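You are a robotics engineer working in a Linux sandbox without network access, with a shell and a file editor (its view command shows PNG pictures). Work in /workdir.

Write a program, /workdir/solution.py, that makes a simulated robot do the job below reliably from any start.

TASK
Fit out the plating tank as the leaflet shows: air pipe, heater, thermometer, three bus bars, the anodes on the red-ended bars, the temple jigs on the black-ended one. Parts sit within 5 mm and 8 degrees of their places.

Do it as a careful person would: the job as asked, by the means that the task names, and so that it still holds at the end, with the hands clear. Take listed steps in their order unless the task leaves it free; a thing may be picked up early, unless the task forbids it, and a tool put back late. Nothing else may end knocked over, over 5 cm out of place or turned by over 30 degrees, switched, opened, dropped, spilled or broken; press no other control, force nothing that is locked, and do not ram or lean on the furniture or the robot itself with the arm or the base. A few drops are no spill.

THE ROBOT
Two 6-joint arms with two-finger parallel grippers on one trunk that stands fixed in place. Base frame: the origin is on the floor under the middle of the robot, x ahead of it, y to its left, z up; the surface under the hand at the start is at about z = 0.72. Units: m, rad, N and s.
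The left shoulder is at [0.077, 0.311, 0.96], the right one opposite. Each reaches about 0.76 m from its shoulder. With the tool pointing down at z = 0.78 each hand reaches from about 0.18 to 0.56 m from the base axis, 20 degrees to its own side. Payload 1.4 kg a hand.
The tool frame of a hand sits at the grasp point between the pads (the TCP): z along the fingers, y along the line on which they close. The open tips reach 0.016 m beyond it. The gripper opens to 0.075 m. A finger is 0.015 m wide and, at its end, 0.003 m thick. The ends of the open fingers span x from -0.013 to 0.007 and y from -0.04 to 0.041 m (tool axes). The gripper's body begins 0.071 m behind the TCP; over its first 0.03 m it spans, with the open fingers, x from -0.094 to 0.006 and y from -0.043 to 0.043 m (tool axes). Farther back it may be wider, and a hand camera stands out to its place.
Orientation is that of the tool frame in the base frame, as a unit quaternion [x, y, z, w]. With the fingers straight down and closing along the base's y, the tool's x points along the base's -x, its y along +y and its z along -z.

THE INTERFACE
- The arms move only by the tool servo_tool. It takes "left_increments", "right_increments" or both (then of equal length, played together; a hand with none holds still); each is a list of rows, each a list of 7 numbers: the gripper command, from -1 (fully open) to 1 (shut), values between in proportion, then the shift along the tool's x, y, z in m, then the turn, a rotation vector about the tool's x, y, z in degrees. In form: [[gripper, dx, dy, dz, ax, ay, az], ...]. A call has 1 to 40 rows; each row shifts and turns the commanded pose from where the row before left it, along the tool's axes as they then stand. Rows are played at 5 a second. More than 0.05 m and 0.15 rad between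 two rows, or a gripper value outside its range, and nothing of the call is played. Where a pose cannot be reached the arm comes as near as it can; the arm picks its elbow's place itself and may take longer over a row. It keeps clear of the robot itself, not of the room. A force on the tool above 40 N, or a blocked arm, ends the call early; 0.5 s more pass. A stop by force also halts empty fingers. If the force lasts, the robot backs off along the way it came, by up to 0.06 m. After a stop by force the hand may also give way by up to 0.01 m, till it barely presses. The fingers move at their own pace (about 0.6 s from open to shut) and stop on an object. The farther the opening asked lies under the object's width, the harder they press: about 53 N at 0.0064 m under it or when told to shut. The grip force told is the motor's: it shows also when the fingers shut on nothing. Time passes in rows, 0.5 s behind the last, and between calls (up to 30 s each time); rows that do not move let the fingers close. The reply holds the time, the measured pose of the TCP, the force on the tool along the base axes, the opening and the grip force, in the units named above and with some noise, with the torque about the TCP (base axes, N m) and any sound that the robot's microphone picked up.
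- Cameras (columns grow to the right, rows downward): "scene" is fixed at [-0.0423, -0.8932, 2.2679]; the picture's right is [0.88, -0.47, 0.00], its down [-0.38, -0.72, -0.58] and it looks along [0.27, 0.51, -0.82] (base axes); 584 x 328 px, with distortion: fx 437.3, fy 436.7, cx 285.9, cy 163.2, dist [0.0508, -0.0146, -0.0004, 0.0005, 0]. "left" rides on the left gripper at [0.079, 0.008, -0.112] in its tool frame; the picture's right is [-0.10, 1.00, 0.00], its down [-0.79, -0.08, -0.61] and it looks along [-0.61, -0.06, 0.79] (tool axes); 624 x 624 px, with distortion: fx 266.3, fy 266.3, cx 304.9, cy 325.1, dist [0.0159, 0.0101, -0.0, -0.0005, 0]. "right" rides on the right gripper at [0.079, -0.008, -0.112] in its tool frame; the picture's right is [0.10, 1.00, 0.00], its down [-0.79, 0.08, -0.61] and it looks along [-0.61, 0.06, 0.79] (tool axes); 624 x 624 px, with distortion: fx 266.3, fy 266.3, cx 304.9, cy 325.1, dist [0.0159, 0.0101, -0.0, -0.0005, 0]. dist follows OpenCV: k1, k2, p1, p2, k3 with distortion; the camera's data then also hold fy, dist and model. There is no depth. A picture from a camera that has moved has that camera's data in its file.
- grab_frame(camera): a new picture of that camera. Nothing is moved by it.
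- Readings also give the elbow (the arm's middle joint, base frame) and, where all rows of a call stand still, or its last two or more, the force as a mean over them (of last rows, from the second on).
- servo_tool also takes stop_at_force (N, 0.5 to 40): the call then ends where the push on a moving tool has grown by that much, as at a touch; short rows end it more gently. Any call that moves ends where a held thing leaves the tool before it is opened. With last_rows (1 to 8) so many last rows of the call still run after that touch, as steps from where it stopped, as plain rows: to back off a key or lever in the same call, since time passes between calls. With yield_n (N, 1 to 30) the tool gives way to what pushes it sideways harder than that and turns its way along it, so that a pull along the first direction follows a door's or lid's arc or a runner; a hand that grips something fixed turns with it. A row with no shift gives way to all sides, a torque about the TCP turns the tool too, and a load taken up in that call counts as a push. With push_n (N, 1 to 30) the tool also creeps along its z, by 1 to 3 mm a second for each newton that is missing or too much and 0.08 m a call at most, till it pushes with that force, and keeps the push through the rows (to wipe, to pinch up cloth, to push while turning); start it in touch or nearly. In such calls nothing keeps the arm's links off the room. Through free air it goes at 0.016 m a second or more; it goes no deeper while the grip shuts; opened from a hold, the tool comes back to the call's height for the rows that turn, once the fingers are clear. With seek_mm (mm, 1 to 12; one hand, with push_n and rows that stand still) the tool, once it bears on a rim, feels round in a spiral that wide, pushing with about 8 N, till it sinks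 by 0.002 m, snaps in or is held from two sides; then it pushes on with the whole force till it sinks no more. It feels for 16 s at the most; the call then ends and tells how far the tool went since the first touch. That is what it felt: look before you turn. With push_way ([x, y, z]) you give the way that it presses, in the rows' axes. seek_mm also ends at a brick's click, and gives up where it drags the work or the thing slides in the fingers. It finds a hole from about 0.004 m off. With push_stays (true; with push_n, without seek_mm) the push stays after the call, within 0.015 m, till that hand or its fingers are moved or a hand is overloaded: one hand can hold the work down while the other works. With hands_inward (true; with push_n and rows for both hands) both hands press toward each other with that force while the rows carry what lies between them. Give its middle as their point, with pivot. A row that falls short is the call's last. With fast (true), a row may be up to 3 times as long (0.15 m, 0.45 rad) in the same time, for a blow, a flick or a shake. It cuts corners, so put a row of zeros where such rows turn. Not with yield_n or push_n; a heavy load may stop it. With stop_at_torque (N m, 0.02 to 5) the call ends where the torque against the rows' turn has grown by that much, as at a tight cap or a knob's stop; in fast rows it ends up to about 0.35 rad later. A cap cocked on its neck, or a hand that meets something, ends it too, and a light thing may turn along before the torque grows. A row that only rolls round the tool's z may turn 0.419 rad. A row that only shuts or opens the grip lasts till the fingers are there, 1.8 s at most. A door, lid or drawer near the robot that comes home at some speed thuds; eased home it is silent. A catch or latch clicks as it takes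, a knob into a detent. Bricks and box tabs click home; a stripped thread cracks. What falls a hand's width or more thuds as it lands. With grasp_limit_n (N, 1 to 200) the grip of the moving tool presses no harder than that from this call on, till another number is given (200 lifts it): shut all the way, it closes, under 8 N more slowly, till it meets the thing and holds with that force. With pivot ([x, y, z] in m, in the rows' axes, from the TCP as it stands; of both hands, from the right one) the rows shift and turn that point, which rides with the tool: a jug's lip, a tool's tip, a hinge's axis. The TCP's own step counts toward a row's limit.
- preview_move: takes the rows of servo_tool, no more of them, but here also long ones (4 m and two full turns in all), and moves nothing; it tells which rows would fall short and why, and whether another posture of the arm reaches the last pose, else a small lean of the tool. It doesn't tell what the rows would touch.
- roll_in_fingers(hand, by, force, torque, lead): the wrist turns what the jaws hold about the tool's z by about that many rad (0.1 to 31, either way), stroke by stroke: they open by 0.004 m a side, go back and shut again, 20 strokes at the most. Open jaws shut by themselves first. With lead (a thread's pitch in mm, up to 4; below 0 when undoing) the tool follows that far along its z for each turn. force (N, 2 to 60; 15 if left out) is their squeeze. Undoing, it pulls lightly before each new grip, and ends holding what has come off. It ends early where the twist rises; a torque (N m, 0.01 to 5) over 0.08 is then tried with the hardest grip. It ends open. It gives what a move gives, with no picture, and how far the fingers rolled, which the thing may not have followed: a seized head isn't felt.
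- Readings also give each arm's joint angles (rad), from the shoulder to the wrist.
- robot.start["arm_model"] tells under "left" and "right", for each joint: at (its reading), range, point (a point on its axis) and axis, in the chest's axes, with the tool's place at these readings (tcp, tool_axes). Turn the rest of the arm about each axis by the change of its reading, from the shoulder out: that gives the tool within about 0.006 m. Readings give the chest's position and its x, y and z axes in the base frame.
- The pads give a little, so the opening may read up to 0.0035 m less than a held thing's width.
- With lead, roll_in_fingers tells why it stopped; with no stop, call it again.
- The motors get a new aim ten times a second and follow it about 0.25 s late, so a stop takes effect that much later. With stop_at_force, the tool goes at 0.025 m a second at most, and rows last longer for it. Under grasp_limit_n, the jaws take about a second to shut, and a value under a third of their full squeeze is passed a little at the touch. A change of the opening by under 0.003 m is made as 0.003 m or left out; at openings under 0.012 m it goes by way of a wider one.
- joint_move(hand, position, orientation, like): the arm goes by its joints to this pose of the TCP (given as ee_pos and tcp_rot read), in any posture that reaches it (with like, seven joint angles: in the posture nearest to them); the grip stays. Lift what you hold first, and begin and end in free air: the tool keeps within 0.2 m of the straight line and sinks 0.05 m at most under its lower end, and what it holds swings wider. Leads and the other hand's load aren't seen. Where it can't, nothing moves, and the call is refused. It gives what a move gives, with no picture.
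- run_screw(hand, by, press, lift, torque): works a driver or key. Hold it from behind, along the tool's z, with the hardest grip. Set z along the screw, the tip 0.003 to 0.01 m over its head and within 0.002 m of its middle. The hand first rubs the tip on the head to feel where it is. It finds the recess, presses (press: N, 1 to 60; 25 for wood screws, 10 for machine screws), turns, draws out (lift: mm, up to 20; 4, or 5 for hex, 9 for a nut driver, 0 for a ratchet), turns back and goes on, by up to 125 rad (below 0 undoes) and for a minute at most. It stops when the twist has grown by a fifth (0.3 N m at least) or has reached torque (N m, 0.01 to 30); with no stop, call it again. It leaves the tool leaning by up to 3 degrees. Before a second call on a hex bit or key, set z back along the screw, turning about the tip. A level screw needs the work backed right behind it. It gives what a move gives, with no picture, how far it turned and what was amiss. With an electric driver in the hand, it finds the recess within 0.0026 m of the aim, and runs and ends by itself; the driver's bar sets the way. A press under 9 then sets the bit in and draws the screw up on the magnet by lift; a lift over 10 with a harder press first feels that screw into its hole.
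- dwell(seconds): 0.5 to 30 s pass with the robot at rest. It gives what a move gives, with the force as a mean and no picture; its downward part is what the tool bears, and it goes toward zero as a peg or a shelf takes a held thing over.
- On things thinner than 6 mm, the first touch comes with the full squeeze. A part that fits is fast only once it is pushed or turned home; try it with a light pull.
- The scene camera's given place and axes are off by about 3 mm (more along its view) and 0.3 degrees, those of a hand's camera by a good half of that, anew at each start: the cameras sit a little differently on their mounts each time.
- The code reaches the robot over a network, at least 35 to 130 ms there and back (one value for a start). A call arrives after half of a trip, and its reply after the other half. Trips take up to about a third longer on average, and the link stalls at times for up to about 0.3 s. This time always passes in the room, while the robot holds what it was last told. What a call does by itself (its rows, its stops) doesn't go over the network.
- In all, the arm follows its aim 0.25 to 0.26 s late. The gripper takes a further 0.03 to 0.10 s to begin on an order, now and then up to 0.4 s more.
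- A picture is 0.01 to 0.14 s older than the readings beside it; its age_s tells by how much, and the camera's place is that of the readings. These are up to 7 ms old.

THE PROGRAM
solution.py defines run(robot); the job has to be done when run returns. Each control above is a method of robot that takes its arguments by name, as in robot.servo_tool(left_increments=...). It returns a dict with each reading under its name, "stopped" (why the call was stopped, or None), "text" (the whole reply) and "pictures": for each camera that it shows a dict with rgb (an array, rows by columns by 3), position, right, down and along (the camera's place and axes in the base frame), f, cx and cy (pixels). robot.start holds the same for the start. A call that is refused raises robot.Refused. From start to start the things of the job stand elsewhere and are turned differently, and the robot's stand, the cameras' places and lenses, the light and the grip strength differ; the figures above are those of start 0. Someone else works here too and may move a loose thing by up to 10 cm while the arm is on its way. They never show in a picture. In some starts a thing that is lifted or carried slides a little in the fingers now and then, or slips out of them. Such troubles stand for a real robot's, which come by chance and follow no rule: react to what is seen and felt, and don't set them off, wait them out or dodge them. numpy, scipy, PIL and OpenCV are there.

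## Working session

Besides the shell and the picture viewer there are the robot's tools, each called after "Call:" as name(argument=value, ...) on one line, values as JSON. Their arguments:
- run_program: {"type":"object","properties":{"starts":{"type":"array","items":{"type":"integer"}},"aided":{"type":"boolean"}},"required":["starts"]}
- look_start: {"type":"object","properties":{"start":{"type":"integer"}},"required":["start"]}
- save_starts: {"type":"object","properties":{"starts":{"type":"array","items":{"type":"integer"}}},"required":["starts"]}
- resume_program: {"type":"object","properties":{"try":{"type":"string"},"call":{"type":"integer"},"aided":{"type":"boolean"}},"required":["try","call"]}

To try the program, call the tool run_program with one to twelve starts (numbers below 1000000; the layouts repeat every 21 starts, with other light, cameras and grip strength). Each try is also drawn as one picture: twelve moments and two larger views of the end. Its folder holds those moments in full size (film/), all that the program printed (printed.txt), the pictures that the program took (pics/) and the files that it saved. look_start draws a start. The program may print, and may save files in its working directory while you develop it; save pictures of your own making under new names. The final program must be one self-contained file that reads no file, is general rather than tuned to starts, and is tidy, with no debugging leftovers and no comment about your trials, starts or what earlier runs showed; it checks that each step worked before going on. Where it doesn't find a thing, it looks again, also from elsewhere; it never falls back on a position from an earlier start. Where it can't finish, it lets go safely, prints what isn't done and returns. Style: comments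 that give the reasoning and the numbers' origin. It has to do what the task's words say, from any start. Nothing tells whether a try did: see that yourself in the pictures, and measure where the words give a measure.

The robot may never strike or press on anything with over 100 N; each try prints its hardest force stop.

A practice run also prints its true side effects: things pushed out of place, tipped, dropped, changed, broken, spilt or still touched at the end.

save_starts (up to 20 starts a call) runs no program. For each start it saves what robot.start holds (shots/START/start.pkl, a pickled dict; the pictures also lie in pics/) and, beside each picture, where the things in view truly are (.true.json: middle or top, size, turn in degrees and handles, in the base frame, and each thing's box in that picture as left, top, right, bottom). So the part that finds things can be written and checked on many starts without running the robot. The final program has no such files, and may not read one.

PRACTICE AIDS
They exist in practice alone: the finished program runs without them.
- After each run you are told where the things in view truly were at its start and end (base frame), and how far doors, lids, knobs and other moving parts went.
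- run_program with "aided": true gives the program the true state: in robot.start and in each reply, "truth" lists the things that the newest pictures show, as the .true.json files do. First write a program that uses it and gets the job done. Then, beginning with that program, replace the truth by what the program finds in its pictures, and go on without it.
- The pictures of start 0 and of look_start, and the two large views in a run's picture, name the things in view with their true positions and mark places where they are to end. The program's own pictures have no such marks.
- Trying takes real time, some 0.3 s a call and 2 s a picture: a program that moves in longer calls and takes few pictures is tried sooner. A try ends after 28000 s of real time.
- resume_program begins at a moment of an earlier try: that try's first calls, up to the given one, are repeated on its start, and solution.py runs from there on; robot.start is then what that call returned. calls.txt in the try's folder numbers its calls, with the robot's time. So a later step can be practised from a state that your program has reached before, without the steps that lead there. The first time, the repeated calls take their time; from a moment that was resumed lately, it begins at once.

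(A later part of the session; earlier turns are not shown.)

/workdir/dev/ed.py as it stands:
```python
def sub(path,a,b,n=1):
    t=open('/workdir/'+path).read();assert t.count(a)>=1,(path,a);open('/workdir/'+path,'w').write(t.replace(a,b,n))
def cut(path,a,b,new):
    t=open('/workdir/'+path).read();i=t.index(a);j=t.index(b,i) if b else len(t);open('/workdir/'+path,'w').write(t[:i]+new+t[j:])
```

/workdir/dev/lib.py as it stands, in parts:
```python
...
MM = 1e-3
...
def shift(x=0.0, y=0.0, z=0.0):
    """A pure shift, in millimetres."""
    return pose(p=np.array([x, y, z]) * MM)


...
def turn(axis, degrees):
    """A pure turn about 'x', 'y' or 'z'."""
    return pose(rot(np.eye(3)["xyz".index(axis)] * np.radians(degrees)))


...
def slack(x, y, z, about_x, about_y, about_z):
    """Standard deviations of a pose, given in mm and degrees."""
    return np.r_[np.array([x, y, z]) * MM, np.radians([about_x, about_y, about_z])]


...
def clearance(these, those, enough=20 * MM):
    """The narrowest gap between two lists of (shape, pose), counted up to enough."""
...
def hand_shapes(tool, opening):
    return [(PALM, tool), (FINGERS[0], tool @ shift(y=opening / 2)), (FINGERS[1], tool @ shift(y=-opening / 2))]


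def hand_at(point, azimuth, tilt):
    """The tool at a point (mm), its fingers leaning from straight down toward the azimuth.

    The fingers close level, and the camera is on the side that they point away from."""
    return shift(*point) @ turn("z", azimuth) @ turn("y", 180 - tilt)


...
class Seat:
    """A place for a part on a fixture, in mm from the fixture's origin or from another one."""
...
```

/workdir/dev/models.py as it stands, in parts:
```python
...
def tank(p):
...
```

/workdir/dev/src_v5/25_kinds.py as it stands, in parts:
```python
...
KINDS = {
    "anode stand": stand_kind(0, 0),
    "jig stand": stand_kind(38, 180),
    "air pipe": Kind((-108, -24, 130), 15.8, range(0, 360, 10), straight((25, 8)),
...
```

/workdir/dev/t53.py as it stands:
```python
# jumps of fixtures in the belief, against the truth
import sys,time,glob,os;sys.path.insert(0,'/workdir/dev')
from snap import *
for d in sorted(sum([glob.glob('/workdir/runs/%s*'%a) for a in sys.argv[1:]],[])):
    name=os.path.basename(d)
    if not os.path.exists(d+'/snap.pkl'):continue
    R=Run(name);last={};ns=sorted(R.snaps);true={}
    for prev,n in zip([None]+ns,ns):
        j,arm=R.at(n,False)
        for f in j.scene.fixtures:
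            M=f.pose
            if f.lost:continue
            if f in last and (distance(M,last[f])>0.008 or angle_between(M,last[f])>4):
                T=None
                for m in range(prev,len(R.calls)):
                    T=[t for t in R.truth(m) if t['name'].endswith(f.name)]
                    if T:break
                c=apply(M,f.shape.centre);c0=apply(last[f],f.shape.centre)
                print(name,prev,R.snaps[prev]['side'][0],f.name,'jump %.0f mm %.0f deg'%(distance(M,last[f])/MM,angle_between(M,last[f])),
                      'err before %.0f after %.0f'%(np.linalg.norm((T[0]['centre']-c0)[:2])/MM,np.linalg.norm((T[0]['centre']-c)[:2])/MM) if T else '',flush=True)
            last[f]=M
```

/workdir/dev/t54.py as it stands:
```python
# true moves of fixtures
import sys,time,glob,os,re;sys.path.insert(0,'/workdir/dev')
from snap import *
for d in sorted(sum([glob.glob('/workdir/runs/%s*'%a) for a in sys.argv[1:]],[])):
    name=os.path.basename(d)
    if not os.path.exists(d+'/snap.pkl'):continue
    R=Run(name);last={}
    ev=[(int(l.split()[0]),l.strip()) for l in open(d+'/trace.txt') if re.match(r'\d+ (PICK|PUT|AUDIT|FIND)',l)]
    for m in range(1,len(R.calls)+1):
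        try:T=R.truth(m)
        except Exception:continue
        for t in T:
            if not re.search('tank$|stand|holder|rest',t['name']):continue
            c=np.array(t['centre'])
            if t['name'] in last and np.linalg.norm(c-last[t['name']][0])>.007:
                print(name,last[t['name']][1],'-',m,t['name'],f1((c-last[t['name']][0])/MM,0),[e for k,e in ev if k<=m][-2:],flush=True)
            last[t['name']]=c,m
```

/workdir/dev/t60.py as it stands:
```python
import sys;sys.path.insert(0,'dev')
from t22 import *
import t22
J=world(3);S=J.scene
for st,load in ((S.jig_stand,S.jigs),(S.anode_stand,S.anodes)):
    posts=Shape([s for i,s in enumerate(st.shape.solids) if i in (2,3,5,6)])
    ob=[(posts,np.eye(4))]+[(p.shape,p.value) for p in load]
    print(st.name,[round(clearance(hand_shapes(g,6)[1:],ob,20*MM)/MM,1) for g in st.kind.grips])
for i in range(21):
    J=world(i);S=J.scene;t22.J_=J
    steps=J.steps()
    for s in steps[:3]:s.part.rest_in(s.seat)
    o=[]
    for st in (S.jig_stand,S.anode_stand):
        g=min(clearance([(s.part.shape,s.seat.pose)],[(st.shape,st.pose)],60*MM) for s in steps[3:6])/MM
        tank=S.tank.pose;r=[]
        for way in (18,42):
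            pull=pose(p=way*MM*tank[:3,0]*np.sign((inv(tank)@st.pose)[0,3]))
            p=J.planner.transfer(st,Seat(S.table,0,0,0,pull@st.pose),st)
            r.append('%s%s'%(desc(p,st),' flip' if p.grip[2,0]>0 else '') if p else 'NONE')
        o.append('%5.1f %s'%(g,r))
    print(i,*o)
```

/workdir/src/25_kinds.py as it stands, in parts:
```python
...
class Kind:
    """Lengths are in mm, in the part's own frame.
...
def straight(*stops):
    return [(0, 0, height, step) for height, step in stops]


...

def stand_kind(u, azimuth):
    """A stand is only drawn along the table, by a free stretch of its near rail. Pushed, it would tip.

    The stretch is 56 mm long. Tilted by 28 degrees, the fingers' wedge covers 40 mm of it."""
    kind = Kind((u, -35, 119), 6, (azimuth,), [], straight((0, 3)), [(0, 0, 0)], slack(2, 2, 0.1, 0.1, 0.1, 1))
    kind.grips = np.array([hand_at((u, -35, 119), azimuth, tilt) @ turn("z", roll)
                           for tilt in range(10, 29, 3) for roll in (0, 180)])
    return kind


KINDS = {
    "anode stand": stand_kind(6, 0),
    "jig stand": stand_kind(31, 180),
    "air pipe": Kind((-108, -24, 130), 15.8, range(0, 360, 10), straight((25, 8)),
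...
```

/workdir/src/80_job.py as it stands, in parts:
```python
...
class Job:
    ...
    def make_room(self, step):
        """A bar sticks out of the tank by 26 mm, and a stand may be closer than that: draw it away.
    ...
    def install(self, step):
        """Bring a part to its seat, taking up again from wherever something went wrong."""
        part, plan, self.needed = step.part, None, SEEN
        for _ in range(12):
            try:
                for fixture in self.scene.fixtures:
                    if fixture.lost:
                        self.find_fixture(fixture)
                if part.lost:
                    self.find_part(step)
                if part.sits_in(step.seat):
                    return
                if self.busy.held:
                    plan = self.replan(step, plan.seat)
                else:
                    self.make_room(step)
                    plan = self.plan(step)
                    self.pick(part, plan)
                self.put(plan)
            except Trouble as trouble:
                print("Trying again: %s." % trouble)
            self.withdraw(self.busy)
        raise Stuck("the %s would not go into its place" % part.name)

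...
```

```bash
cd /workdir && python3 - <<'E'
import sys;sys.path.insert(0,'dev')
from ed import *
cut('src/25_kinds.py','def stand_kind(u, azimuth):','KINDS = {','''def stand_kind(u, azimuth):
    """A stand is only drawn along the table, by a free stretch of its near rail. Pushed, it would tip.

    The stretch is 56 mm long. The fingers' wedge covers up to 40 mm of it, most of that on one side."""
    kind = Kind((u, -35, 119), 6, (azimuth,), [], straight((0, 3)), [(0, 0, 0)], slack(2, 2, 0.1, 0.1, 0.1, 1))
    kind.grips = np.array([shift(u, -35, 119) @ turn("z", azimuth) @ hand_at((ahead, 0, 0), 0, tilt) @ turn("z", roll)
                           for tilt in range(10, 29, 3) for roll, ahead in ((0, -4), (180, 7))])
    return kind


''')
sub('src/25_kinds.py','stand_kind(6, 0)','stand_kind(0, 0)')
sub('src/25_kinds.py','stand_kind(31, 180)','stand_kind(38, 180)')
sub('dev/t60.py',"        tank=S.tank.pose;r=[]","        tank=S.tank.pose;r=[];st.seat=Seat(S.table,0,0,0,st.pose)")
sub('dev/t60.py',"[round(clearance(hand_shapes(g,6)[1:],ob,20*MM)/MM,1)","[round(float(clearance(hand_shapes(g,6)[1:],ob,20*MM)/MM),1)")
E
bash dev/build.sh; OMP_NUM_THREADS=1 python3 dev/t60.py
```

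```text
jig stand [7.2, 9.9, 8.9, 9.4, 10.6, 9.0, 12.2, 7.9, 12.7, 6.3, 12.0, 4.7, 11.4, 4.4]
anode stand [6.2, -0.9, 7.8, -0.9, 8.5, -0.9, 7.5, -0.9, 5.9, -0.9, 4.4, -0.9, 3.0, -0.9]
0  53.2 ['NONE', 'NONE']   8.8 ['l0/28 m81 c2.2', 'l0/25 m79 c5.2']
1  60.0 ['NONE', 'NONE']   5.5 ['l0/10 m69 c7.7', 'NONE']
2  11.5 ['r180/25 m61 c1.8', 'r180/25 m52 c1.8']  33.0 ['l0/25 m88 c2.7', 'l0/25 m88 c7.0']
3   1.5 ['r180/25 m58 c1.8', 'r180/25 m47 c1.8']  19.4 ['NONE', 'NONE']
4  60.0 ['r180/22 m32 c2.0', 'r180/16 m31 c2.5']  15.3 ['l0/10 m35 c7.8', 'NONE']
5  23.0 ['r180/10 m29 c3.0', 'r180/10 m20 c4.3']  28.3 ['l0/10 m30 c8.8', 'NONE']
6  17.6 ['NONE', 'NONE']  53.1 ['l0/25 m90 c3.2', 'NONE']
7  -0.0 ['r180/25 m36 c1.8', 'r180/22 m31 c2.1']   8.1 ['l0/25 m72 c1.8', 'l0/25 m72 c3.6']
8  16.7 ['r180/25 m74 c1.8', 'r180/25 m69 c1.8']  16.5 ['l0/10 m58 c6.5', 'NONE']
9  20.7 ['NONE', 'NONE']  46.3 ['l0/25 m90 c2.7', 'l0/25 m90 c7.0']
10  23.9 ['NONE', 'NONE']  38.9 ['l0/25 m85 c3.6', 'NONE']
11  30.6 ['NONE', 'NONE']  56.2 ['l0/25 m50 c6.7', 'NONE']
12  30.7 ['r180/25 m53 c1.8', 'r180/25 m43 c1.8']  18.6 ['l0/16 m30 c7.6', 'NONE']
13  60.0 ['NONE', 'NONE']  50.0 ['l0/10 m57 c6.9', 'NONE']
14  30.7 ['r180/10 m25 c3.4', 'r180/10 m17 c5.0']  26.0 ['l0/25 m48 c4.9', 'NONE']
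15   9.5 ['r180/19 m29 c3.1 flip', 'r180/13 m33 c3.4 flip']  26.6 ['l0/25 m59 c6.6', 'NONE']
16  40.8 ['r180/16 m32 c2.5', 'r180/22 m32 c2.8 flip']  44.7 ['l0/25 m76 c4.9', 'NONE']
17  35.4 ['NONE', 'NONE']  13.2 ['l0/25 m53 c7.7', 'NONE']
18  37.6 ['r180/25 m54 c1.8', 'r180/25 m45 c1.8']  60.0 ['NONE', 'NONE']
19   7.4 ['NONE', 'NONE']  25.4 ['l0/25 m79 c4.5', 'NONE']
20  47.4 ['r180/10 m21 c4.0', 'r180/10 m13 c6.1']  13.3 ['l0/25 m64 c4.5', 'NONE']
```

```bash
cd /workdir && python3 - <<'E'
import sys;sys.path.insert(0,'dev')
from ed import *
sub('src/80_job.py','''        for _ in range(12):
            try:''','''        for attempt in range(12):
            try:''')
sub('src/80_job.py','''                    self.make_room(step)
''','''                    if attempt < 3:  # after that, the room that there is must do
                        self.make_room(step)
''')
E
OMP_NUM_THREADS=1 python3 dev/t53.py 028 | tail -30; OMP_NUM_THREADS=1 python3 dev/t54.py 028 | tail -30; bash dev/build.sh dev/rec.py dev/x_trace.py dev/x_run.py; df -h /workdir | tail -1
```

```text
028_start81 10 r tank jump 20 mm 3 deg err before 19 after 2
028_start81 10 r anode stand jump 9 mm 3 deg err before 11 after 3
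028_start82 10 r tank jump 27 mm 4 deg err before 26 after 2
028_start82 10 r anode stand jump 14 mm 4 deg err before 13 after 2
028_start84 10 r tank jump 8 mm 1 deg err before 6 after 2
028_start86 10 r tank jump 14 mm 2 deg err before 16 after 3
028_start87 10 r tank jump 14 mm 2 deg err before 12 after 2
028_start89 10 r tank jump 19 mm 3 deg err before 22 after 3
028_start89 10 r anode stand jump 11 mm 3 deg err before 12 after 1
/dev/vda        252G   19G   63G  24% /
```

Call:
run_program(starts=[87,90,91,92,93,94,95,96,97,98,99,40], aided=true)

```text
start 87: the program ran to its end; ended at 1425 s after 1215 calls; force stops 0; side effects: none; picture: runs/029_start87/film.png
truly, at the start (base frame, m): plating tank middle [0.543, -0.065, 0.779], turned -96.0 degrees; air pipe middle [0.363, -0.406, 0.797], turned -94.0 degrees; rod heater middle [0.397, 0.26, 0.799], turned -78.0 degrees; stem thermometer middle [0.408, 0.211, 0.795], turned -78.0 degrees; red-ended bus bar middle [0.383, -0.074, 0.74], turned -90.0 degrees; black-ended bus bar middle [0.353, -0.074, 0.74], turned -90.0 degrees; red-ended bus bar middle [0.413, -0.074, 0.74], turned -90.0 degrees; nickel anode middle [0.553, 0.256, 0.805], turned -126.0 degrees; nickel anode middle [0.509, 0.196, 0.805], turned -126.0 degrees; nickel anode middle [0.61, 0.215, 0.805], turned -126.0 degrees; nickel anode middle [0.566, 0.155, 0.805], turned -126.0 degrees; temple jig middle [0.485, -0.297, 0.805], turned -94.0 degrees; temple jig middle [0.555, -0.302, 0.805], turned -94.0 degrees; bar rest middle [0.383, -0.074, 0.729], turned -90.0 degrees; heater holder middle [0.402, 0.235, 0.772], turned -78.0 degrees; jig stand middle [0.521, -0.3, 0.78], turned -94.0 degrees
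truly, at the end (base frame, m): plating tank middle [0.543, -0.065, 0.779], turned -96.0 degrees; air pipe middle [0.544, -0.05, 0.805], turned -96.0 degrees; rod heater middle [0.581, 0.042, 0.813], turned -95.0 degrees; stem thermometer middle [0.556, -0.177, 0.809], turned -95.0 degrees; red-ended bus bar middle [0.495, -0.058, 0.838], turned -96.0 degrees; black-ended bus bar middle [0.543, -0.063, 0.838], turned -96.0 degrees; red-ended bus bar middle [0.591, -0.069, 0.838], turned -96.0 degrees; nickel anode middle [0.596, -0.019, 0.813], turned -96.0 degrees; nickel anode middle [0.586, -0.119, 0.813], turned -96.0 degrees; nickel anode middle [0.5, -0.01, 0.813], turned -96.0 degrees; nickel anode middle [0.489, -0.109, 0.813], turned -96.0 degrees; temple jig middle [0.536, -0.124, 0.813], turned -96.0 degrees; temple jig middle [0.549, -0.003, 0.813], turned -96.0 degrees; heater holder middle [0.402, 0.235, 0.772], turned -78.0 degrees; jig stand middle [0.514, -0.318, 0.78], turned -95.0 degrees; anode stand middle [0.559, 0.206, 0.78], turned -126.0 degrees
The tank is fitted out.
worst 2.3 mm; moved plati 0/0, heate 0/0, jig s 19/-1; calls 1215

start 90: the program ran to its end; ended at 1487 s after 1234 calls; force stops 0; side effects: none; picture: runs/029_start90/film.png
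truly, at the start (base frame, m): plating tank middle [0.567, -0.068, 0.779], turned -89.0 degrees; air pipe middle [0.387, -0.36, 0.797], turned -81.0 degrees; rod heater middle [0.388, 0.242, 0.799], turned -95.0 degrees; stem thermometer middle [0.383, 0.192, 0.795], turned -95.0 degrees; red-ended bus bar middle [0.38, -0.081, 0.74], turned -90.0 degrees; black-ended bus bar middle [0.35, -0.081, 0.74], turned -90.0 degrees; red-ended bus bar middle [0.41, -0.081, 0.74], turned -90.0 degrees; nickel anode middle [0.494, 0.262, 0.805], turned -83.0 degrees; nickel anode middle [0.503, 0.189, 0.805], turned -83.0 degrees; nickel anode middle [0.564, 0.271, 0.805], turned -83.0 degrees; nickel anode middle [0.573, 0.197, 0.805], turned -83.0 degrees; temple jig middle [0.546, -0.357, 0.805], turned -53.0 degrees; temple jig middle [0.602, -0.315, 0.805], turned -53.0 degrees; heater holder middle [0.386, 0.217, 0.772], turned -95.0 degrees; bar rest middle [0.38, -0.081, 0.729], turned -90.0 degrees; anode stand middle [0.533, 0.23, 0.78], turned -83.0 degrees
truly, at the end (base frame, m): plating tank middle [0.567, -0.068, 0.779], turned -89.0 degrees; air pipe middle [0.566, -0.051, 0.805], turned -90.0 degrees; rod heater middle [0.592, 0.043, 0.813], turned -89.0 degrees; stem thermometer middle [0.595, -0.178, 0.809], turned -91.0 degrees; red-ended bus bar middle [0.519, -0.068, 0.838], turned -89.0 degrees; black-ended bus bar middle [0.568, -0.067, 0.838], turned -89.0 degrees; red-ended bus bar middle [0.616, -0.067, 0.838], turned -89.0 degrees; nickel anode middle [0.615, -0.018, 0.813], turned -89.0 degrees; nickel anode middle [0.616, -0.116, 0.813], turned -89.0 degrees; nickel anode middle [0.518, -0.019, 0.813], turned -89.0 degrees; nickel anode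 middle [0.52, -0.118, 0.813], turned -89.0 degrees; temple jig middle [0.568, -0.127, 0.813], turned -89.0 degrees; temple jig middle [0.566, -0.006, 0.813], turned -89.0 degrees; heater holder middle [0.386, 0.217, 0.772], turned -95.0 degrees; jig stand middle [0.574, -0.335, 0.78], turned -53.0 degrees; anode stand middle [0.533, 0.23, 0.78], turned -83.0 degrees
The tank is fitted out.
worst 2.0 mm; moved plati 0/0, heate 0/0, anode 0/0; calls 1234

start 91: the program ran to its end; ended at 1674 s after 1365 calls; force stops 0; side effects: none; picture: runs/029_start91/film.png
truly, at the start (base frame, m): plating tank middle [0.593, -0.086, 0.779], turned -90.0 degrees; air pipe middle [0.43, -0.398, 0.797], turned -91.0 degrees; rod heater middle [0.394, 0.23, 0.799], turned -104.0 degrees; stem thermometer middle [0.382, 0.181, 0.795], turned -104.0 degrees; red-ended bus bar middle [0.383, -0.06, 0.74], turned -101.0 degrees; black-ended bus bar middle [0.354, -0.054, 0.74], turned -101.0 degrees; red-ended bus bar middle [0.412, -0.066, 0.74], turned -101.0 degrees; nickel anode middle [0.503, 0.203, 0.805], turned -93.0 degrees; nickel anode middle [0.499, 0.129, 0.805], turned -93.0 degrees; nickel anode middle [0.573, 0.2, 0.805], turned -93.0 degrees; nickel anode middle [0.569, 0.126, 0.805], turned -93.0 degrees; temple jig middle [0.511, -0.319, 0.805], turned -89.0 degrees; temple jig middle [0.581, -0.317, 0.805], turned -89.0 degrees; bar rest middle [0.383, -0.06, 0.729], turned -101.0 degrees; jig stand middle [0.546, -0.318, 0.78], turned -89.0 degrees; heater holder middle [0.388, 0.206, 0.772], turned -104.0 degrees
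truly, at the end (base frame, m): plating tank middle [0.593, -0.086, 0.779], turned -90.0 degrees; air pipe middle [0.592, -0.069, 0.805], turned -90.0 degrees; rod heater middle [0.618, 0.024, 0.813], turned -89.0 degrees; stem thermometer middle [0.62, -0.196, 0.809], turned -89.0 degrees; red-ended bus bar middle [0.546, -0.086, 0.838], turned -90.0 degrees; black-ended bus bar middle [0.593, -0.085, 0.838], turned -90.0 degrees; red-ended bus bar middle [0.642, -0.085, 0.838], turned -90.0 degrees; nickel anode middle [0.641, -0.036, 0.813], turned -90.0 degrees; nickel anode middle [0.642, -0.136, 0.813], turned -90.0 degrees; nickel anode middle [0.545, -0.037, 0.813], turned -90.0 degrees; nickel anode middle [0.546, -0.136, 0.813], turned -90.0 degrees; temple jig middle [0.593, -0.145, 0.813], turned -90.0 degrees; temple jig middle [0.592, -0.024, 0.813], turned -90.0 degrees; heater holder middle [0.388, 0.205, 0.772], turned -104.0 degrees; jig stand middle [0.54, -0.336, 0.78], turned -89.0 degrees; anode stand middle [0.536, 0.164, 0.78], turned -93.0 degrees
The tank is fitted out.
worst 2.0 mm; moved plati 0/0, heate 1/0, jig s 19/0; calls 1365

start 92: the program ran to its end; ended at 1423 s after 1155 calls; force stops 0; side effects: none; picture: runs/029_start92/film.png
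truly, at the start (base frame, m): plating tank middle [0.553, -0.085, 0.779], turned -97.0 degrees; air pipe middle [0.385, -0.349, 0.797], turned -83.0 degrees; rod heater middle [0.359, 0.238, 0.799], turned -82.0 degrees; stem thermometer middle [0.366, 0.189, 0.795], turned -82.0 degrees; red-ended bus bar middle [0.373, -0.056, 0.74], turned -82.0 degrees; black-ended bus bar middle [0.343, -0.06, 0.74], turned -82.0 degrees; red-ended bus bar middle [0.402, -0.052, 0.74], turned -82.0 degrees; nickel anode middle [0.495, 0.215, 0.805], turned -70.0 degrees; nickel anode middle [0.52, 0.145, 0.805], turned -70.0 degrees; nickel anode middle [0.561, 0.239, 0.805], turned -70.0 degrees; nickel anode middle [0.586, 0.169, 0.805], turned -70.0 degrees; temple jig middle [0.52, -0.336, 0.805], turned -112.0 degrees; temple jig middle [0.585, -0.363, 0.805], turned -112.0 degrees; bar rest middle [0.373, -0.056, 0.729], turned -82.0 degrees; heater holder middle [0.362, 0.214, 0.772], turned -82.0 degrees; jig stand middle [0.553, -0.349, 0.78], turned -112.0 degrees
truly, at the end (base frame, m): plating tank middle [0.553, -0.085, 0.779], turned -97.0 degrees; air pipe middle [0.553, -0.068, 0.805], turned -97.0 degrees; rod heater middle [0.592, 0.023, 0.813], turned -96.0 degrees; stem thermometer middle [0.567, -0.199, 0.809], turned -97.0 degrees; red-ended bus bar middle [0.506, -0.078, 0.838], turned -97.0 degrees; black-ended bus bar middle [0.553, -0.082, 0.838], turned -97.0 degrees; red-ended bus bar middle [0.601, -0.089, 0.838], turned -97.0 degrees; nickel anode middle [0.607, -0.04, 0.813], turned -97.0 degrees; nickel anode middle [0.595, -0.139, 0.813], turned -97.0 degrees; nickel anode middle [0.511, -0.029, 0.813], turned -97.0 degrees; nickel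 anode middle [0.5, -0.127, 0.813], turned -97.0 degrees; temple jig middle [0.545, -0.142, 0.813], turned -97.0 degrees; temple jig middle [0.559, -0.023, 0.813], turned -97.0 degrees; heater holder middle [0.362, 0.214, 0.772], turned -83.0 degrees; jig stand middle [0.553, -0.349, 0.78], turned -112.0 degrees; anode stand middle [0.54, 0.192, 0.78], turned -70.0 degrees
The tank is fitted out.
worst 3.0 mm; moved plati 0/0, heate 0/-1, jig s 0/0; calls 1155

start 93: the program ran to its end; ended at 1636 s after 1393 calls; force stops 0; side effects: none; picture: runs/029_start93/film.png
truly, at the start (base frame, m): plating tank middle [0.569, -0.057, 0.779], turned -79.0 degrees; air pipe middle [0.456, -0.43, 0.797], turned -76.0 degrees; rod heater middle [0.364, 0.26, 0.799], turned -69.0 degrees; stem thermometer middle [0.381, 0.213, 0.795], turned -69.0 degrees; red-ended bus bar middle [0.374, -0.038, 0.74], turned -87.0 degrees; black-ended bus bar middle [0.344, -0.04, 0.74], turned -87.0 degrees; red-ended bus bar middle [0.404, -0.037, 0.74], turned -87.0 degrees; nickel anode middle [0.499, 0.264, 0.805], turned -74.0 degrees; nickel anode middle [0.519, 0.192, 0.805], turned -74.0 degrees; nickel anode middle [0.566, 0.283, 0.805], turned -74.0 degrees; nickel anode middle [0.586, 0.212, 0.805], turned -74.0 degrees; temple jig middle [0.574, -0.317, 0.805], turned -88.0 degrees; temple jig middle [0.644, -0.314, 0.805], turned -88.0 degrees; bar rest middle [0.374, -0.038, 0.729], turned -87.0 degrees; heater holder middle [0.372, 0.237, 0.772], turned -69.0 degrees; jig stand middle [0.609, -0.316, 0.78], turned -88.0 degrees
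truly, at the end (base frame, m): plating tank middle [0.569, -0.057, 0.779], turned -79.0 degrees; air pipe middle [0.565, -0.041, 0.805], turned -79.0 degrees; rod heater middle [0.573, 0.056, 0.813], turned -79.0 degrees; stem thermometer middle [0.616, -0.161, 0.809], turned -78.0 degrees; red-ended bus bar middle [0.521, -0.067, 0.838], turned -79.0 degrees; black-ended bus bar middle [0.57, -0.057, 0.838], turned -79.0 degrees; red-ended bus bar middle [0.616, -0.047, 0.838], turned -79.0 degrees; nickel anode middle [0.606, 0.002, 0.813], turned -79.0 degrees; nickel anode middle [0.626, -0.097, 0.813], turned -79.0 degrees; nickel anode middle [0.511, -0.018, 0.813], turned -79.0 degrees; nickel anode middle [0.531, -0.115, 0.813], turned -79.0 degrees; temple jig middle [0.581, -0.116, 0.813], turned -79.0 degrees; temple jig middle [0.557, 0.003, 0.813], turned -79.0 degrees; anode stand middle [0.542, 0.238, 0.78], turned -73.0 degrees; jig stand middle [0.609, -0.316, 0.78], turned -88.0 degrees
The tank is fitted out.
worst 1.8 mm; moved plati 0/0, heate 0/0, jig s 0/0; calls 1393

start 94: the program ran to its end; ended at 1707 s after 1423 calls; force stops 0; side effects: none; picture: runs/029_start94/film.png
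truly, at the start (base frame, m): plating tank middle [0.567, -0.101, 0.779], turned -95.0 degrees; air pipe middle [0.387, -0.423, 0.797], turned -92.0 degrees; rod heater middle [0.407, 0.191, 0.799], turned -86.0 degrees; stem thermometer middle [0.41, 0.142, 0.795], turned -86.0 degrees; red-ended bus bar middle [0.363, -0.074, 0.74], turned -92.0 degrees; black-ended bus bar middle [0.333, -0.073, 0.74], turned -92.0 degrees; red-ended bus bar middle [0.393, -0.075, 0.74], turned -92.0 degrees; nickel anode middle [0.494, 0.223, 0.805], turned -88.0 degrees; nickel anode middle [0.497, 0.149, 0.805], turned -88.0 degrees; nickel anode middle [0.564, 0.226, 0.805], turned -88.0 degrees; nickel anode middle [0.567, 0.152, 0.805], turned -88.0 degrees; temple jig middle [0.532, -0.386, 0.805], turned -72.0 degrees; temple jig middle [0.598, -0.365, 0.805], turned -72.0 degrees; bar rest middle [0.363, -0.074, 0.729], turned -92.0 degrees; heater holder middle [0.408, 0.166, 0.772], turned -86.0 degrees; jig stand middle [0.565, -0.376, 0.78], turned -72.0 degrees
truly, at the end (base frame, m): plating tank middle [0.567, -0.101, 0.779], turned -95.0 degrees; air pipe middle [0.567, -0.084, 0.805], turned -95.0 degrees; rod heater middle [0.603, 0.006, 0.813], turned -95.0 degrees; stem thermometer middle [0.582, -0.214, 0.809], turned -96.0 degrees; red-ended bus bar middle [0.519, -0.095, 0.838], turned -95.0 degrees; black-ended bus bar middle [0.566, -0.1, 0.838], turned -95.0 degrees; red-ended bus bar middle [0.615, -0.104, 0.838], turned -95.0 degrees; nickel anode middle [0.619, -0.054, 0.813], turned -95.0 degrees; nickel anode middle [0.611, -0.155, 0.813], turned -95.0 degrees; nickel anode middle [0.523, -0.047, 0.813], turned -95.0 degrees; nickel anode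 middle [0.515, -0.146, 0.813], turned -95.0 degrees; temple jig middle [0.561, -0.161, 0.813], turned -95.0 degrees; temple jig middle [0.571, -0.04, 0.813], turned -95.0 degrees; heater holder middle [0.408, 0.166, 0.772], turned -86.0 degrees; jig stand middle [0.565, -0.376, 0.78], turned -72.0 degrees; anode stand middle [0.53, 0.187, 0.78], turned -88.0 degrees
The tank is fitted out.
worst 2.3 mm; moved plati 0/0, heate 0/0, jig s 0/0; calls 1423

start 95: the program ran to its end; ended at 1584 s after 1307 calls; force stops 0; side effects: none; picture: runs/029_start95/film.png
truly, at the start (base frame, m): plating tank middle [0.566, -0.08, 0.779], turned -87.0 degrees; air pipe middle [0.405, -0.338, 0.797], turned -114.0 degrees; rod heater middle [0.359, 0.208, 0.799], turned -89.0 degrees; stem thermometer middle [0.36, 0.158, 0.795], turned -89.0 degrees; red-ended bus bar middle [0.397, -0.052, 0.74], turned -82.0 degrees; black-ended bus bar middle [0.367, -0.056, 0.74], turned -82.0 degrees; red-ended bus bar middle [0.427, -0.048, 0.74], turned -82.0 degrees; nickel anode middle [0.502, 0.277, 0.805], turned -101.0 degrees; nickel anode middle [0.489, 0.204, 0.805], turned -101.0 degrees; nickel anode middle [0.571, 0.264, 0.805], turned -101.0 degrees; nickel anode middle [0.558, 0.191, 0.805], turned -101.0 degrees; temple jig middle [0.561, -0.359, 0.805], turned -77.0 degrees; temple jig middle [0.629, -0.343, 0.805], turned -77.0 degrees; bar rest middle [0.397, -0.052, 0.729], turned -82.0 degrees; heater holder middle [0.36, 0.183, 0.772], turned -89.0 degrees; anode stand middle [0.53, 0.234, 0.78], turned -101.0 degrees
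truly, at the end (base frame, m): plating tank middle [0.566, -0.08, 0.779], turned -87.0 degrees; air pipe middle [0.564, -0.064, 0.805], turned -87.0 degrees; rod heater middle [0.587, 0.031, 0.813], turned -86.0 degrees; stem thermometer middle [0.597, -0.191, 0.809], turned -87.0 degrees; red-ended bus bar middle [0.517, -0.081, 0.838], turned -87.0 degrees; black-ended bus bar middle [0.565, -0.08, 0.838], turned -87.0 degrees; red-ended bus bar middle [0.614, -0.078, 0.838], turned -87.0 degrees; nickel anode middle [0.612, -0.028, 0.813], turned -87.0 degrees; nickel anode middle [0.616, -0.128, 0.813], turned -87.0 degrees; nickel anode middle [0.515, -0.033, 0.813], turned -87.0 degrees; nickel anode middle [0.519, -0.132, 0.813], turned -87.0 degrees; temple jig middle [0.568, -0.14, 0.813], turned -87.0 degrees; temple jig middle [0.562, -0.02, 0.813], turned -87.0 degrees; heater holder middle [0.36, 0.183, 0.772], turned -89.0 degrees; jig stand middle [0.595, -0.351, 0.78], turned -77.0 degrees; anode stand middle [0.53, 0.234, 0.78], turned -101.0 degrees
The tank is fitted out.
worst 2.2 mm; moved plati 0/0, heate 0/0, anode 0/0; calls 1307

start 96: the program ran to its end; ended at 1583 s after 1373 calls; force stops 0; side effects: none; picture: runs/029_start96/film.png
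truly, at the start (base frame, m): plating tank middle [0.553, -0.079, 0.779], turned -89.0 degrees; air pipe middle [0.4, -0.391, 0.797], turned -87.0 degrees; rod heater middle [0.413, 0.228, 0.799], turned -83.0 degrees; stem thermometer middle [0.42, 0.178, 0.795], turned -83.0 degrees; red-ended bus bar middle [0.392, -0.061, 0.74], turned -84.0 degrees; black-ended bus bar middle [0.362, -0.064, 0.74], turned -84.0 degrees; red-ended bus bar middle [0.421, -0.058, 0.74], turned -84.0 degrees; nickel anode middle [0.549, 0.24, 0.805], turned -110.0 degrees; nickel anode middle [0.524, 0.171, 0.805], turned -110.0 degrees; nickel anode middle [0.615, 0.216, 0.805], turned -110.0 degrees; nickel anode middle [0.589, 0.146, 0.805], turned -110.0 degrees; temple jig middle [0.496, -0.344, 0.805], turned -98.0 degrees; temple jig middle [0.565, -0.354, 0.805], turned -98.0 degrees; bar rest middle [0.392, -0.061, 0.729], turned -84.0 degrees; heater holder middle [0.416, 0.203, 0.772], turned -83.0 degrees; jig stand middle [0.531, -0.349, 0.78], turned -98.0 degrees
truly, at the end (base frame, m): plating tank middle [0.553, -0.079, 0.779], turned -89.0 degrees; air pipe middle [0.552, -0.064, 0.805], turned -89.0 degrees; rod heater middle [0.578, 0.031, 0.813], turned -88.0 degrees; stem thermometer middle [0.581, -0.191, 0.809], turned -90.0 degrees; red-ended bus bar middle [0.504, -0.079, 0.838], turned -89.0 degrees; black-ended bus bar middle [0.553, -0.077, 0.838], turned -89.0 degrees; red-ended bus bar middle [0.601, -0.077, 0.838], turned -89.0 degrees; nickel anode middle [0.6, -0.029, 0.813], turned -89.0 degrees; nickel anode middle [0.602, -0.128, 0.813], turned -89.0 degrees; nickel anode middle [0.503, -0.03, 0.813], turned -89.0 degrees; nickel anode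 middle [0.505, -0.13, 0.813], turned -89.0 degrees; temple jig middle [0.553, -0.138, 0.813], turned -89.0 degrees; temple jig middle [0.551, -0.018, 0.813], turned -89.0 degrees; heater holder middle [0.416, 0.203, 0.772], turned -83.0 degrees; jig stand middle [0.531, -0.349, 0.78], turned -98.0 degrees; anode stand middle [0.569, 0.193, 0.78], turned -110.0 degrees
The tank is fitted out.
worst 2.3 mm; moved plati 0/0, heate 0/0, jig s 0/0; calls 1373

start 97: the program ran to its end; ended at 1487 s after 618 calls; force stops 0; side effects: none; picture: runs/029_start97/film.png
truly, at the start (base frame, m): plating tank middle [0.539, -0.075, 0.779], turned -93.0 degrees; air pipe middle [0.385, -0.382, 0.797], turned -82.0 degrees; rod heater middle [0.349, 0.229, 0.799], turned -87.0 degrees; stem thermometer middle [0.352, 0.179, 0.795], turned -87.0 degrees; red-ended bus bar middle [0.373, -0.037, 0.74], turned -95.0 degrees; black-ended bus bar middle [0.343, -0.034, 0.74], turned -95.0 degrees; red-ended bus bar middle [0.403, -0.039, 0.74], turned -95.0 degrees; nickel anode middle [0.502, 0.25, 0.805], turned -69.0 degrees; nickel anode middle [0.529, 0.181, 0.805], turned -69.0 degrees; nickel anode middle [0.567, 0.276, 0.805], turned -69.0 degrees; nickel anode middle [0.594, 0.207, 0.805], turned -69.0 degrees; temple jig middle [0.504, -0.309, 0.805], turned -88.0 degrees; temple jig middle [0.574, -0.308, 0.805], turned -88.0 degrees; heater holder middle [0.351, 0.204, 0.772], turned -87.0 degrees; bar rest middle [0.373, -0.037, 0.729], turned -95.0 degrees; anode stand middle [0.548, 0.228, 0.78], turned -69.0 degrees
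truly, at the end (base frame, m): plating tank middle [0.539, -0.075, 0.779], turned -93.0 degrees; air pipe middle [0.539, -0.06, 0.805], turned -93.0 degrees; rod heater middle [0.571, 0.033, 0.813], turned -92.0 degrees; stem thermometer middle [0.559, -0.188, 0.809], turned -96.0 degrees; red-ended bus bar middle [0.373, -0.037, 0.74], turned -95.0 degrees; black-ended bus bar middle [0.343, -0.034, 0.74], turned -95.0 degrees; red-ended bus bar middle [0.406, -0.042, 0.74], turned -95.0 degrees; nickel anode middle [0.502, 0.25, 0.805], turned -69.0 degrees; nickel anode middle [0.529, 0.181, 0.805], turned -69.0 degrees; nickel anode middle [0.594, 0.207, 0.805], turned -69.0 degrees; temple jig middle [0.495, -0.327, 0.805], turned -87.0 degrees; temple jig middle [0.565, -0.324, 0.805], turned -88.0 degrees; heater holder middle [0.351, 0.204, 0.772], turned -87.0 degrees; jig stand middle [0.53, -0.326, 0.78], turned -89.0 degrees; anode stand middle [0.548, 0.228, 0.78], turned -69.0 degrees
Giving up: the bus bar would not go into its place.
Not done: far red bar, black bar, near red bar, far right anode, far left anode, near right anode, near left anode, right jig, left jig.
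worst 314.2 mm; moved plati 0/0, heate 0/0, anode 0/0; calls 618

start 98: the program ran to its end; ended at 1576 s after 1323 calls; force stops 0; side effects: none; picture: runs/029_start98/film.png
truly, at the start (base frame, m): plating tank middle [0.544, -0.105, 0.779], turned -90.0 degrees; air pipe middle [0.419, -0.367, 0.797], turned -87.0 degrees; rod heater middle [0.401, 0.24, 0.799], turned -66.0 degrees; stem thermometer middle [0.421, 0.194, 0.795], turned -66.0 degrees; red-ended bus bar middle [0.377, -0.082, 0.74], turned -88.0 degrees; black-ended bus bar middle [0.347, -0.083, 0.74], turned -88.0 degrees; red-ended bus bar middle [0.407, -0.081, 0.74], turned -88.0 degrees; nickel anode middle [0.525, 0.214, 0.805], turned -100.0 degrees; nickel anode middle [0.513, 0.141, 0.805], turned -100.0 degrees; nickel anode middle [0.594, 0.202, 0.805], turned -100.0 degrees; nickel anode middle [0.582, 0.129, 0.805], turned -100.0 degrees; temple jig middle [0.506, -0.376, 0.805], turned -86.0 degrees; temple jig middle [0.575, -0.37, 0.805], turned -86.0 degrees; bar rest middle [0.377, -0.082, 0.729], turned -88.0 degrees; heater holder middle [0.411, 0.217, 0.772], turned -66.0 degrees; jig stand middle [0.541, -0.373, 0.78], turned -86.0 degrees
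truly, at the end (base frame, m): plating tank middle [0.544, -0.105, 0.779], turned -90.0 degrees; air pipe middle [0.543, -0.089, 0.805], turned -90.0 degrees; rod heater middle [0.57, 0.006, 0.813], turned -90.0 degrees; stem thermometer middle [0.571, -0.216, 0.809], turned -90.0 degrees; red-ended bus bar middle [0.496, -0.105, 0.838], turned -90.0 degrees; black-ended bus bar middle [0.543, -0.105, 0.838], turned -90.0 degrees; red-ended bus bar middle [0.592, -0.104, 0.838], turned -90.0 degrees; nickel anode middle [0.592, -0.054, 0.813], turned -90.0 degrees; nickel anode middle [0.593, -0.155, 0.813], turned -90.0 degrees; nickel anode middle [0.495, -0.056, 0.813], turned -90.0 degrees; nickel anode middle [0.496, -0.155, 0.813], turned -90.0 degrees; temple jig middle [0.543, -0.166, 0.813], turned -90.0 degrees; temple jig middle [0.542, -0.045, 0.813], turned -90.0 degrees; heater holder middle [0.411, 0.217, 0.772], turned -66.0 degrees; jig stand middle [0.541, -0.373, 0.78], turned -86.0 degrees; anode stand middle [0.553, 0.172, 0.78], turned -100.0 degrees
The tank is fitted out.
worst 1.8 mm; moved plati 0/0, heate 0/0, jig s 0/0; calls 1323

start 99: the program ran to its end; ended at 1361 s after 1158 calls; force stops 0; side effects: none; picture: runs/029_start99/film.png
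truly, at the start (base frame, m): plating tank middle [0.551, -0.09, 0.779], turned -99.0 degrees; air pipe middle [0.382, -0.385, 0.797], turned -82.0 degrees; rod heater middle [0.429, 0.209, 0.799], turned -93.0 degrees; stem thermometer middle [0.426, 0.159, 0.795], turned -93.0 degrees; red-ended bus bar middle [0.378, -0.064, 0.74], turned -93.0 degrees; black-ended bus bar middle [0.348, -0.062, 0.74], turned -93.0 degrees; red-ended bus bar middle [0.408, -0.066, 0.74], turned -93.0 degrees; nickel anode middle [0.529, 0.211, 0.805], turned -69.0 degrees; nickel anode middle [0.555, 0.141, 0.805], turned -69.0 degrees; nickel anode middle [0.595, 0.235, 0.805], turned -69.0 degrees; nickel anode middle [0.621, 0.166, 0.805], turned -69.0 degrees; temple jig middle [0.491, -0.346, 0.805], turned -82.0 degrees; temple jig middle [0.561, -0.337, 0.805], turned -82.0 degrees; bar rest middle [0.378, -0.064, 0.729], turned -93.0 degrees; heater holder middle [0.427, 0.184, 0.772], turned -93.0 degrees; jig stand middle [0.526, -0.341, 0.78], turned -82.0 degrees
truly, at the end (base frame, m): plating tank middle [0.551, -0.09, 0.779], turned -99.0 degrees; air pipe middle [0.553, -0.074, 0.805], turned -100.0 degrees; rod heater middle [0.596, 0.015, 0.813], turned -99.0 degrees; stem thermometer middle [0.559, -0.203, 0.809], turned -101.0 degrees; red-ended bus bar middle [0.504, -0.082, 0.838], turned -99.0 degrees; black-ended bus bar middle [0.551, -0.089, 0.838], turned -100.0 degrees; red-ended bus bar middle [0.599, -0.098, 0.838], turned -99.0 degrees; nickel anode middle [0.607, -0.048, 0.813], turned -99.0 degrees; nickel anode middle [0.591, -0.146, 0.813], turned -99.0 degrees; nickel anode middle [0.512, -0.033, 0.813], turned -99.0 degrees; nickel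 anode middle [0.496, -0.132, 0.813], turned -99.0 degrees; temple jig middle [0.541, -0.148, 0.813], turned -99.0 degrees; temple jig middle [0.561, -0.03, 0.813], turned -100.0 degrees; jig stand middle [0.526, -0.341, 0.78], turned -82.0 degrees; heater holder middle [0.427, 0.184, 0.772], turned -93.0 degrees; anode stand middle [0.575, 0.188, 0.78], turned -69.0 degrees
The tank is fitted out.
worst 1.9 mm; moved plati 0/0, jig s 0/0, heate 0/0; calls 1158

start 40: the program ran to its end; ended at 1521 s after 1320 calls; force stops 0; side effects: none; picture: runs/029_start40/film.png
truly, at the start (base frame, m): plating tank middle [0.59, -0.093, 0.779], turned -92.0 degrees; air pipe middle [0.396, -0.305, 0.797], turned -93.0 degrees; rod heater middle [0.377, 0.252, 0.799], turned -109.0 degrees; stem thermometer middle [0.361, 0.205, 0.795], turned -109.0 degrees; red-ended bus bar middle [0.364, -0.027, 0.74], turned -91.0 degrees; black-ended bus bar middle [0.334, -0.026, 0.74], turned -91.0 degrees; red-ended bus bar middle [0.394, -0.027, 0.74], turned -91.0 degrees; nickel anode middle [0.502, 0.211, 0.805], turned -83.0 degrees; nickel anode middle [0.511, 0.138, 0.805], turned -83.0 degrees; nickel anode middle [0.572, 0.22, 0.805], turned -83.0 degrees; nickel anode middle [0.581, 0.147, 0.805], turned -83.0 degrees; temple jig middle [0.53, -0.359, 0.805], turned -66.0 degrees; temple jig middle [0.594, -0.33, 0.805], turned -66.0 degrees; bar rest middle [0.364, -0.027, 0.729], turned -91.0 degrees; heater holder middle [0.369, 0.229, 0.772], turned -109.0 degrees; jig stand middle [0.563, -0.344, 0.78], turned -66.0 degrees
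truly, at the end (base frame, m): plating tank middle [0.59, -0.093, 0.779], turned -92.0 degrees; air pipe middle [0.59, -0.078, 0.805], turned -92.0 degrees; rod heater middle [0.62, 0.017, 0.813], turned -93.0 degrees; stem thermometer middle [0.61, -0.204, 0.809], turned -93.0 degrees; red-ended bus bar middle [0.542, -0.09, 0.838], turned -92.0 degrees; black-ended bus bar middle [0.59, -0.091, 0.838], turned -92.0 degrees; red-ended bus bar middle [0.638, -0.094, 0.838], turned -92.0 degrees; nickel anode middle [0.64, -0.045, 0.813], turned -92.0 degrees; nickel anode middle [0.636, -0.144, 0.813], turned -92.0 degrees; nickel anode middle [0.543, -0.041, 0.813], turned -92.0 degrees; nickel anode middle [0.539, -0.14, 0.813], turned -92.0 degrees; temple jig middle [0.587, -0.152, 0.813], turned -92.0 degrees; temple jig middle [0.592, -0.03, 0.813], turned -92.0 degrees; heater holder middle [0.369, 0.229, 0.772], turned -109.0 degrees; jig stand middle [0.563, -0.344, 0.78], turned -66.0 degrees; anode stand middle [0.541, 0.179, 0.78], turned -83.0 degrees
The tank is fitted out.
worst 3.1 mm; moved plati 0/0, heate 0/0, jig s 0/0; calls 1320
```

```bash
cd /workdir; for r in runs/029_*; do echo "== $r"; grep -E "SAY|FIND|FOUND" $r/trace.txt | grep -v "fitted out\|worst" | cut -c1-150 | head -24; done
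```

```text
== runs/029_start40
== runs/029_start87
259 SAY Trying again: the thermometer is held up on its way in.
338 FIND jig stand
== runs/029_start90
== runs/029_start91
380 FIND jig stand
== runs/029_start92
== runs/029_start93
461 SAY Trying again: the right arm was stopped on its way.
470 FIND near red bar
492 FOUND bus bar [2.4 0.0 0.1][0.6 -0.2 0.0]
== runs/029_start94
359 SAY Trying again: the bus bar is held up on its way in.
554 SAY Trying again: the bus bar is held up on its way in.
== runs/029_start95
== runs/029_start96
636 SAY Trying again: the anode has slid in the fingers.
1068 SAY Trying again: the anode has fallen out of the hand.
1070 FIND near left anode
1080 FOUND anode [-1.0 1.0 0.4][-5.3 -0.1 1.1]
== runs/029_start97
298 SAY Trying again: the fingers did not close on the jig stand.
338 FIND jig stand
373 SAY Trying again: the right arm was stopped on its way.
382 FIND far red bar
404 FOUND bus bar [2.7 3.1 -0.8][-58.1 0.0 -0.0]
404 SAY Trying again: no hand reaches with the bus bar.
404 FIND tank
407 FIND far red bar
426 FOUND bus bar [2.7 3.0 -1.0][-57.9 0.0 0.1]
426 SAY Trying again: no hand reaches with the bus bar.
426 FIND bar rest
429 FIND far red bar
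450 FOUND bus bar [2.7 2.9 -0.8][0.0 -93.2 -154.0]
450 SAY Trying again: no hand reaches with the bus bar.
450 FIND bar rest
457 FIND far red bar
478 FOUND bus bar [2.3 2.9 -1.3][-59.9 -0.3 -0.2]
478 SAY Trying again: no hand reaches with the bus bar.
478 FIND bar rest
481 FIND far red bar
500 FOUND bus bar [2.8 3.0 -1.1][-0.4 -90.4 -155.4]
500 SAY Trying again: no hand reaches with the bus bar.
500 FIND bar rest
503 FIND far red bar
== runs/029_start98
== runs/029_start99
```

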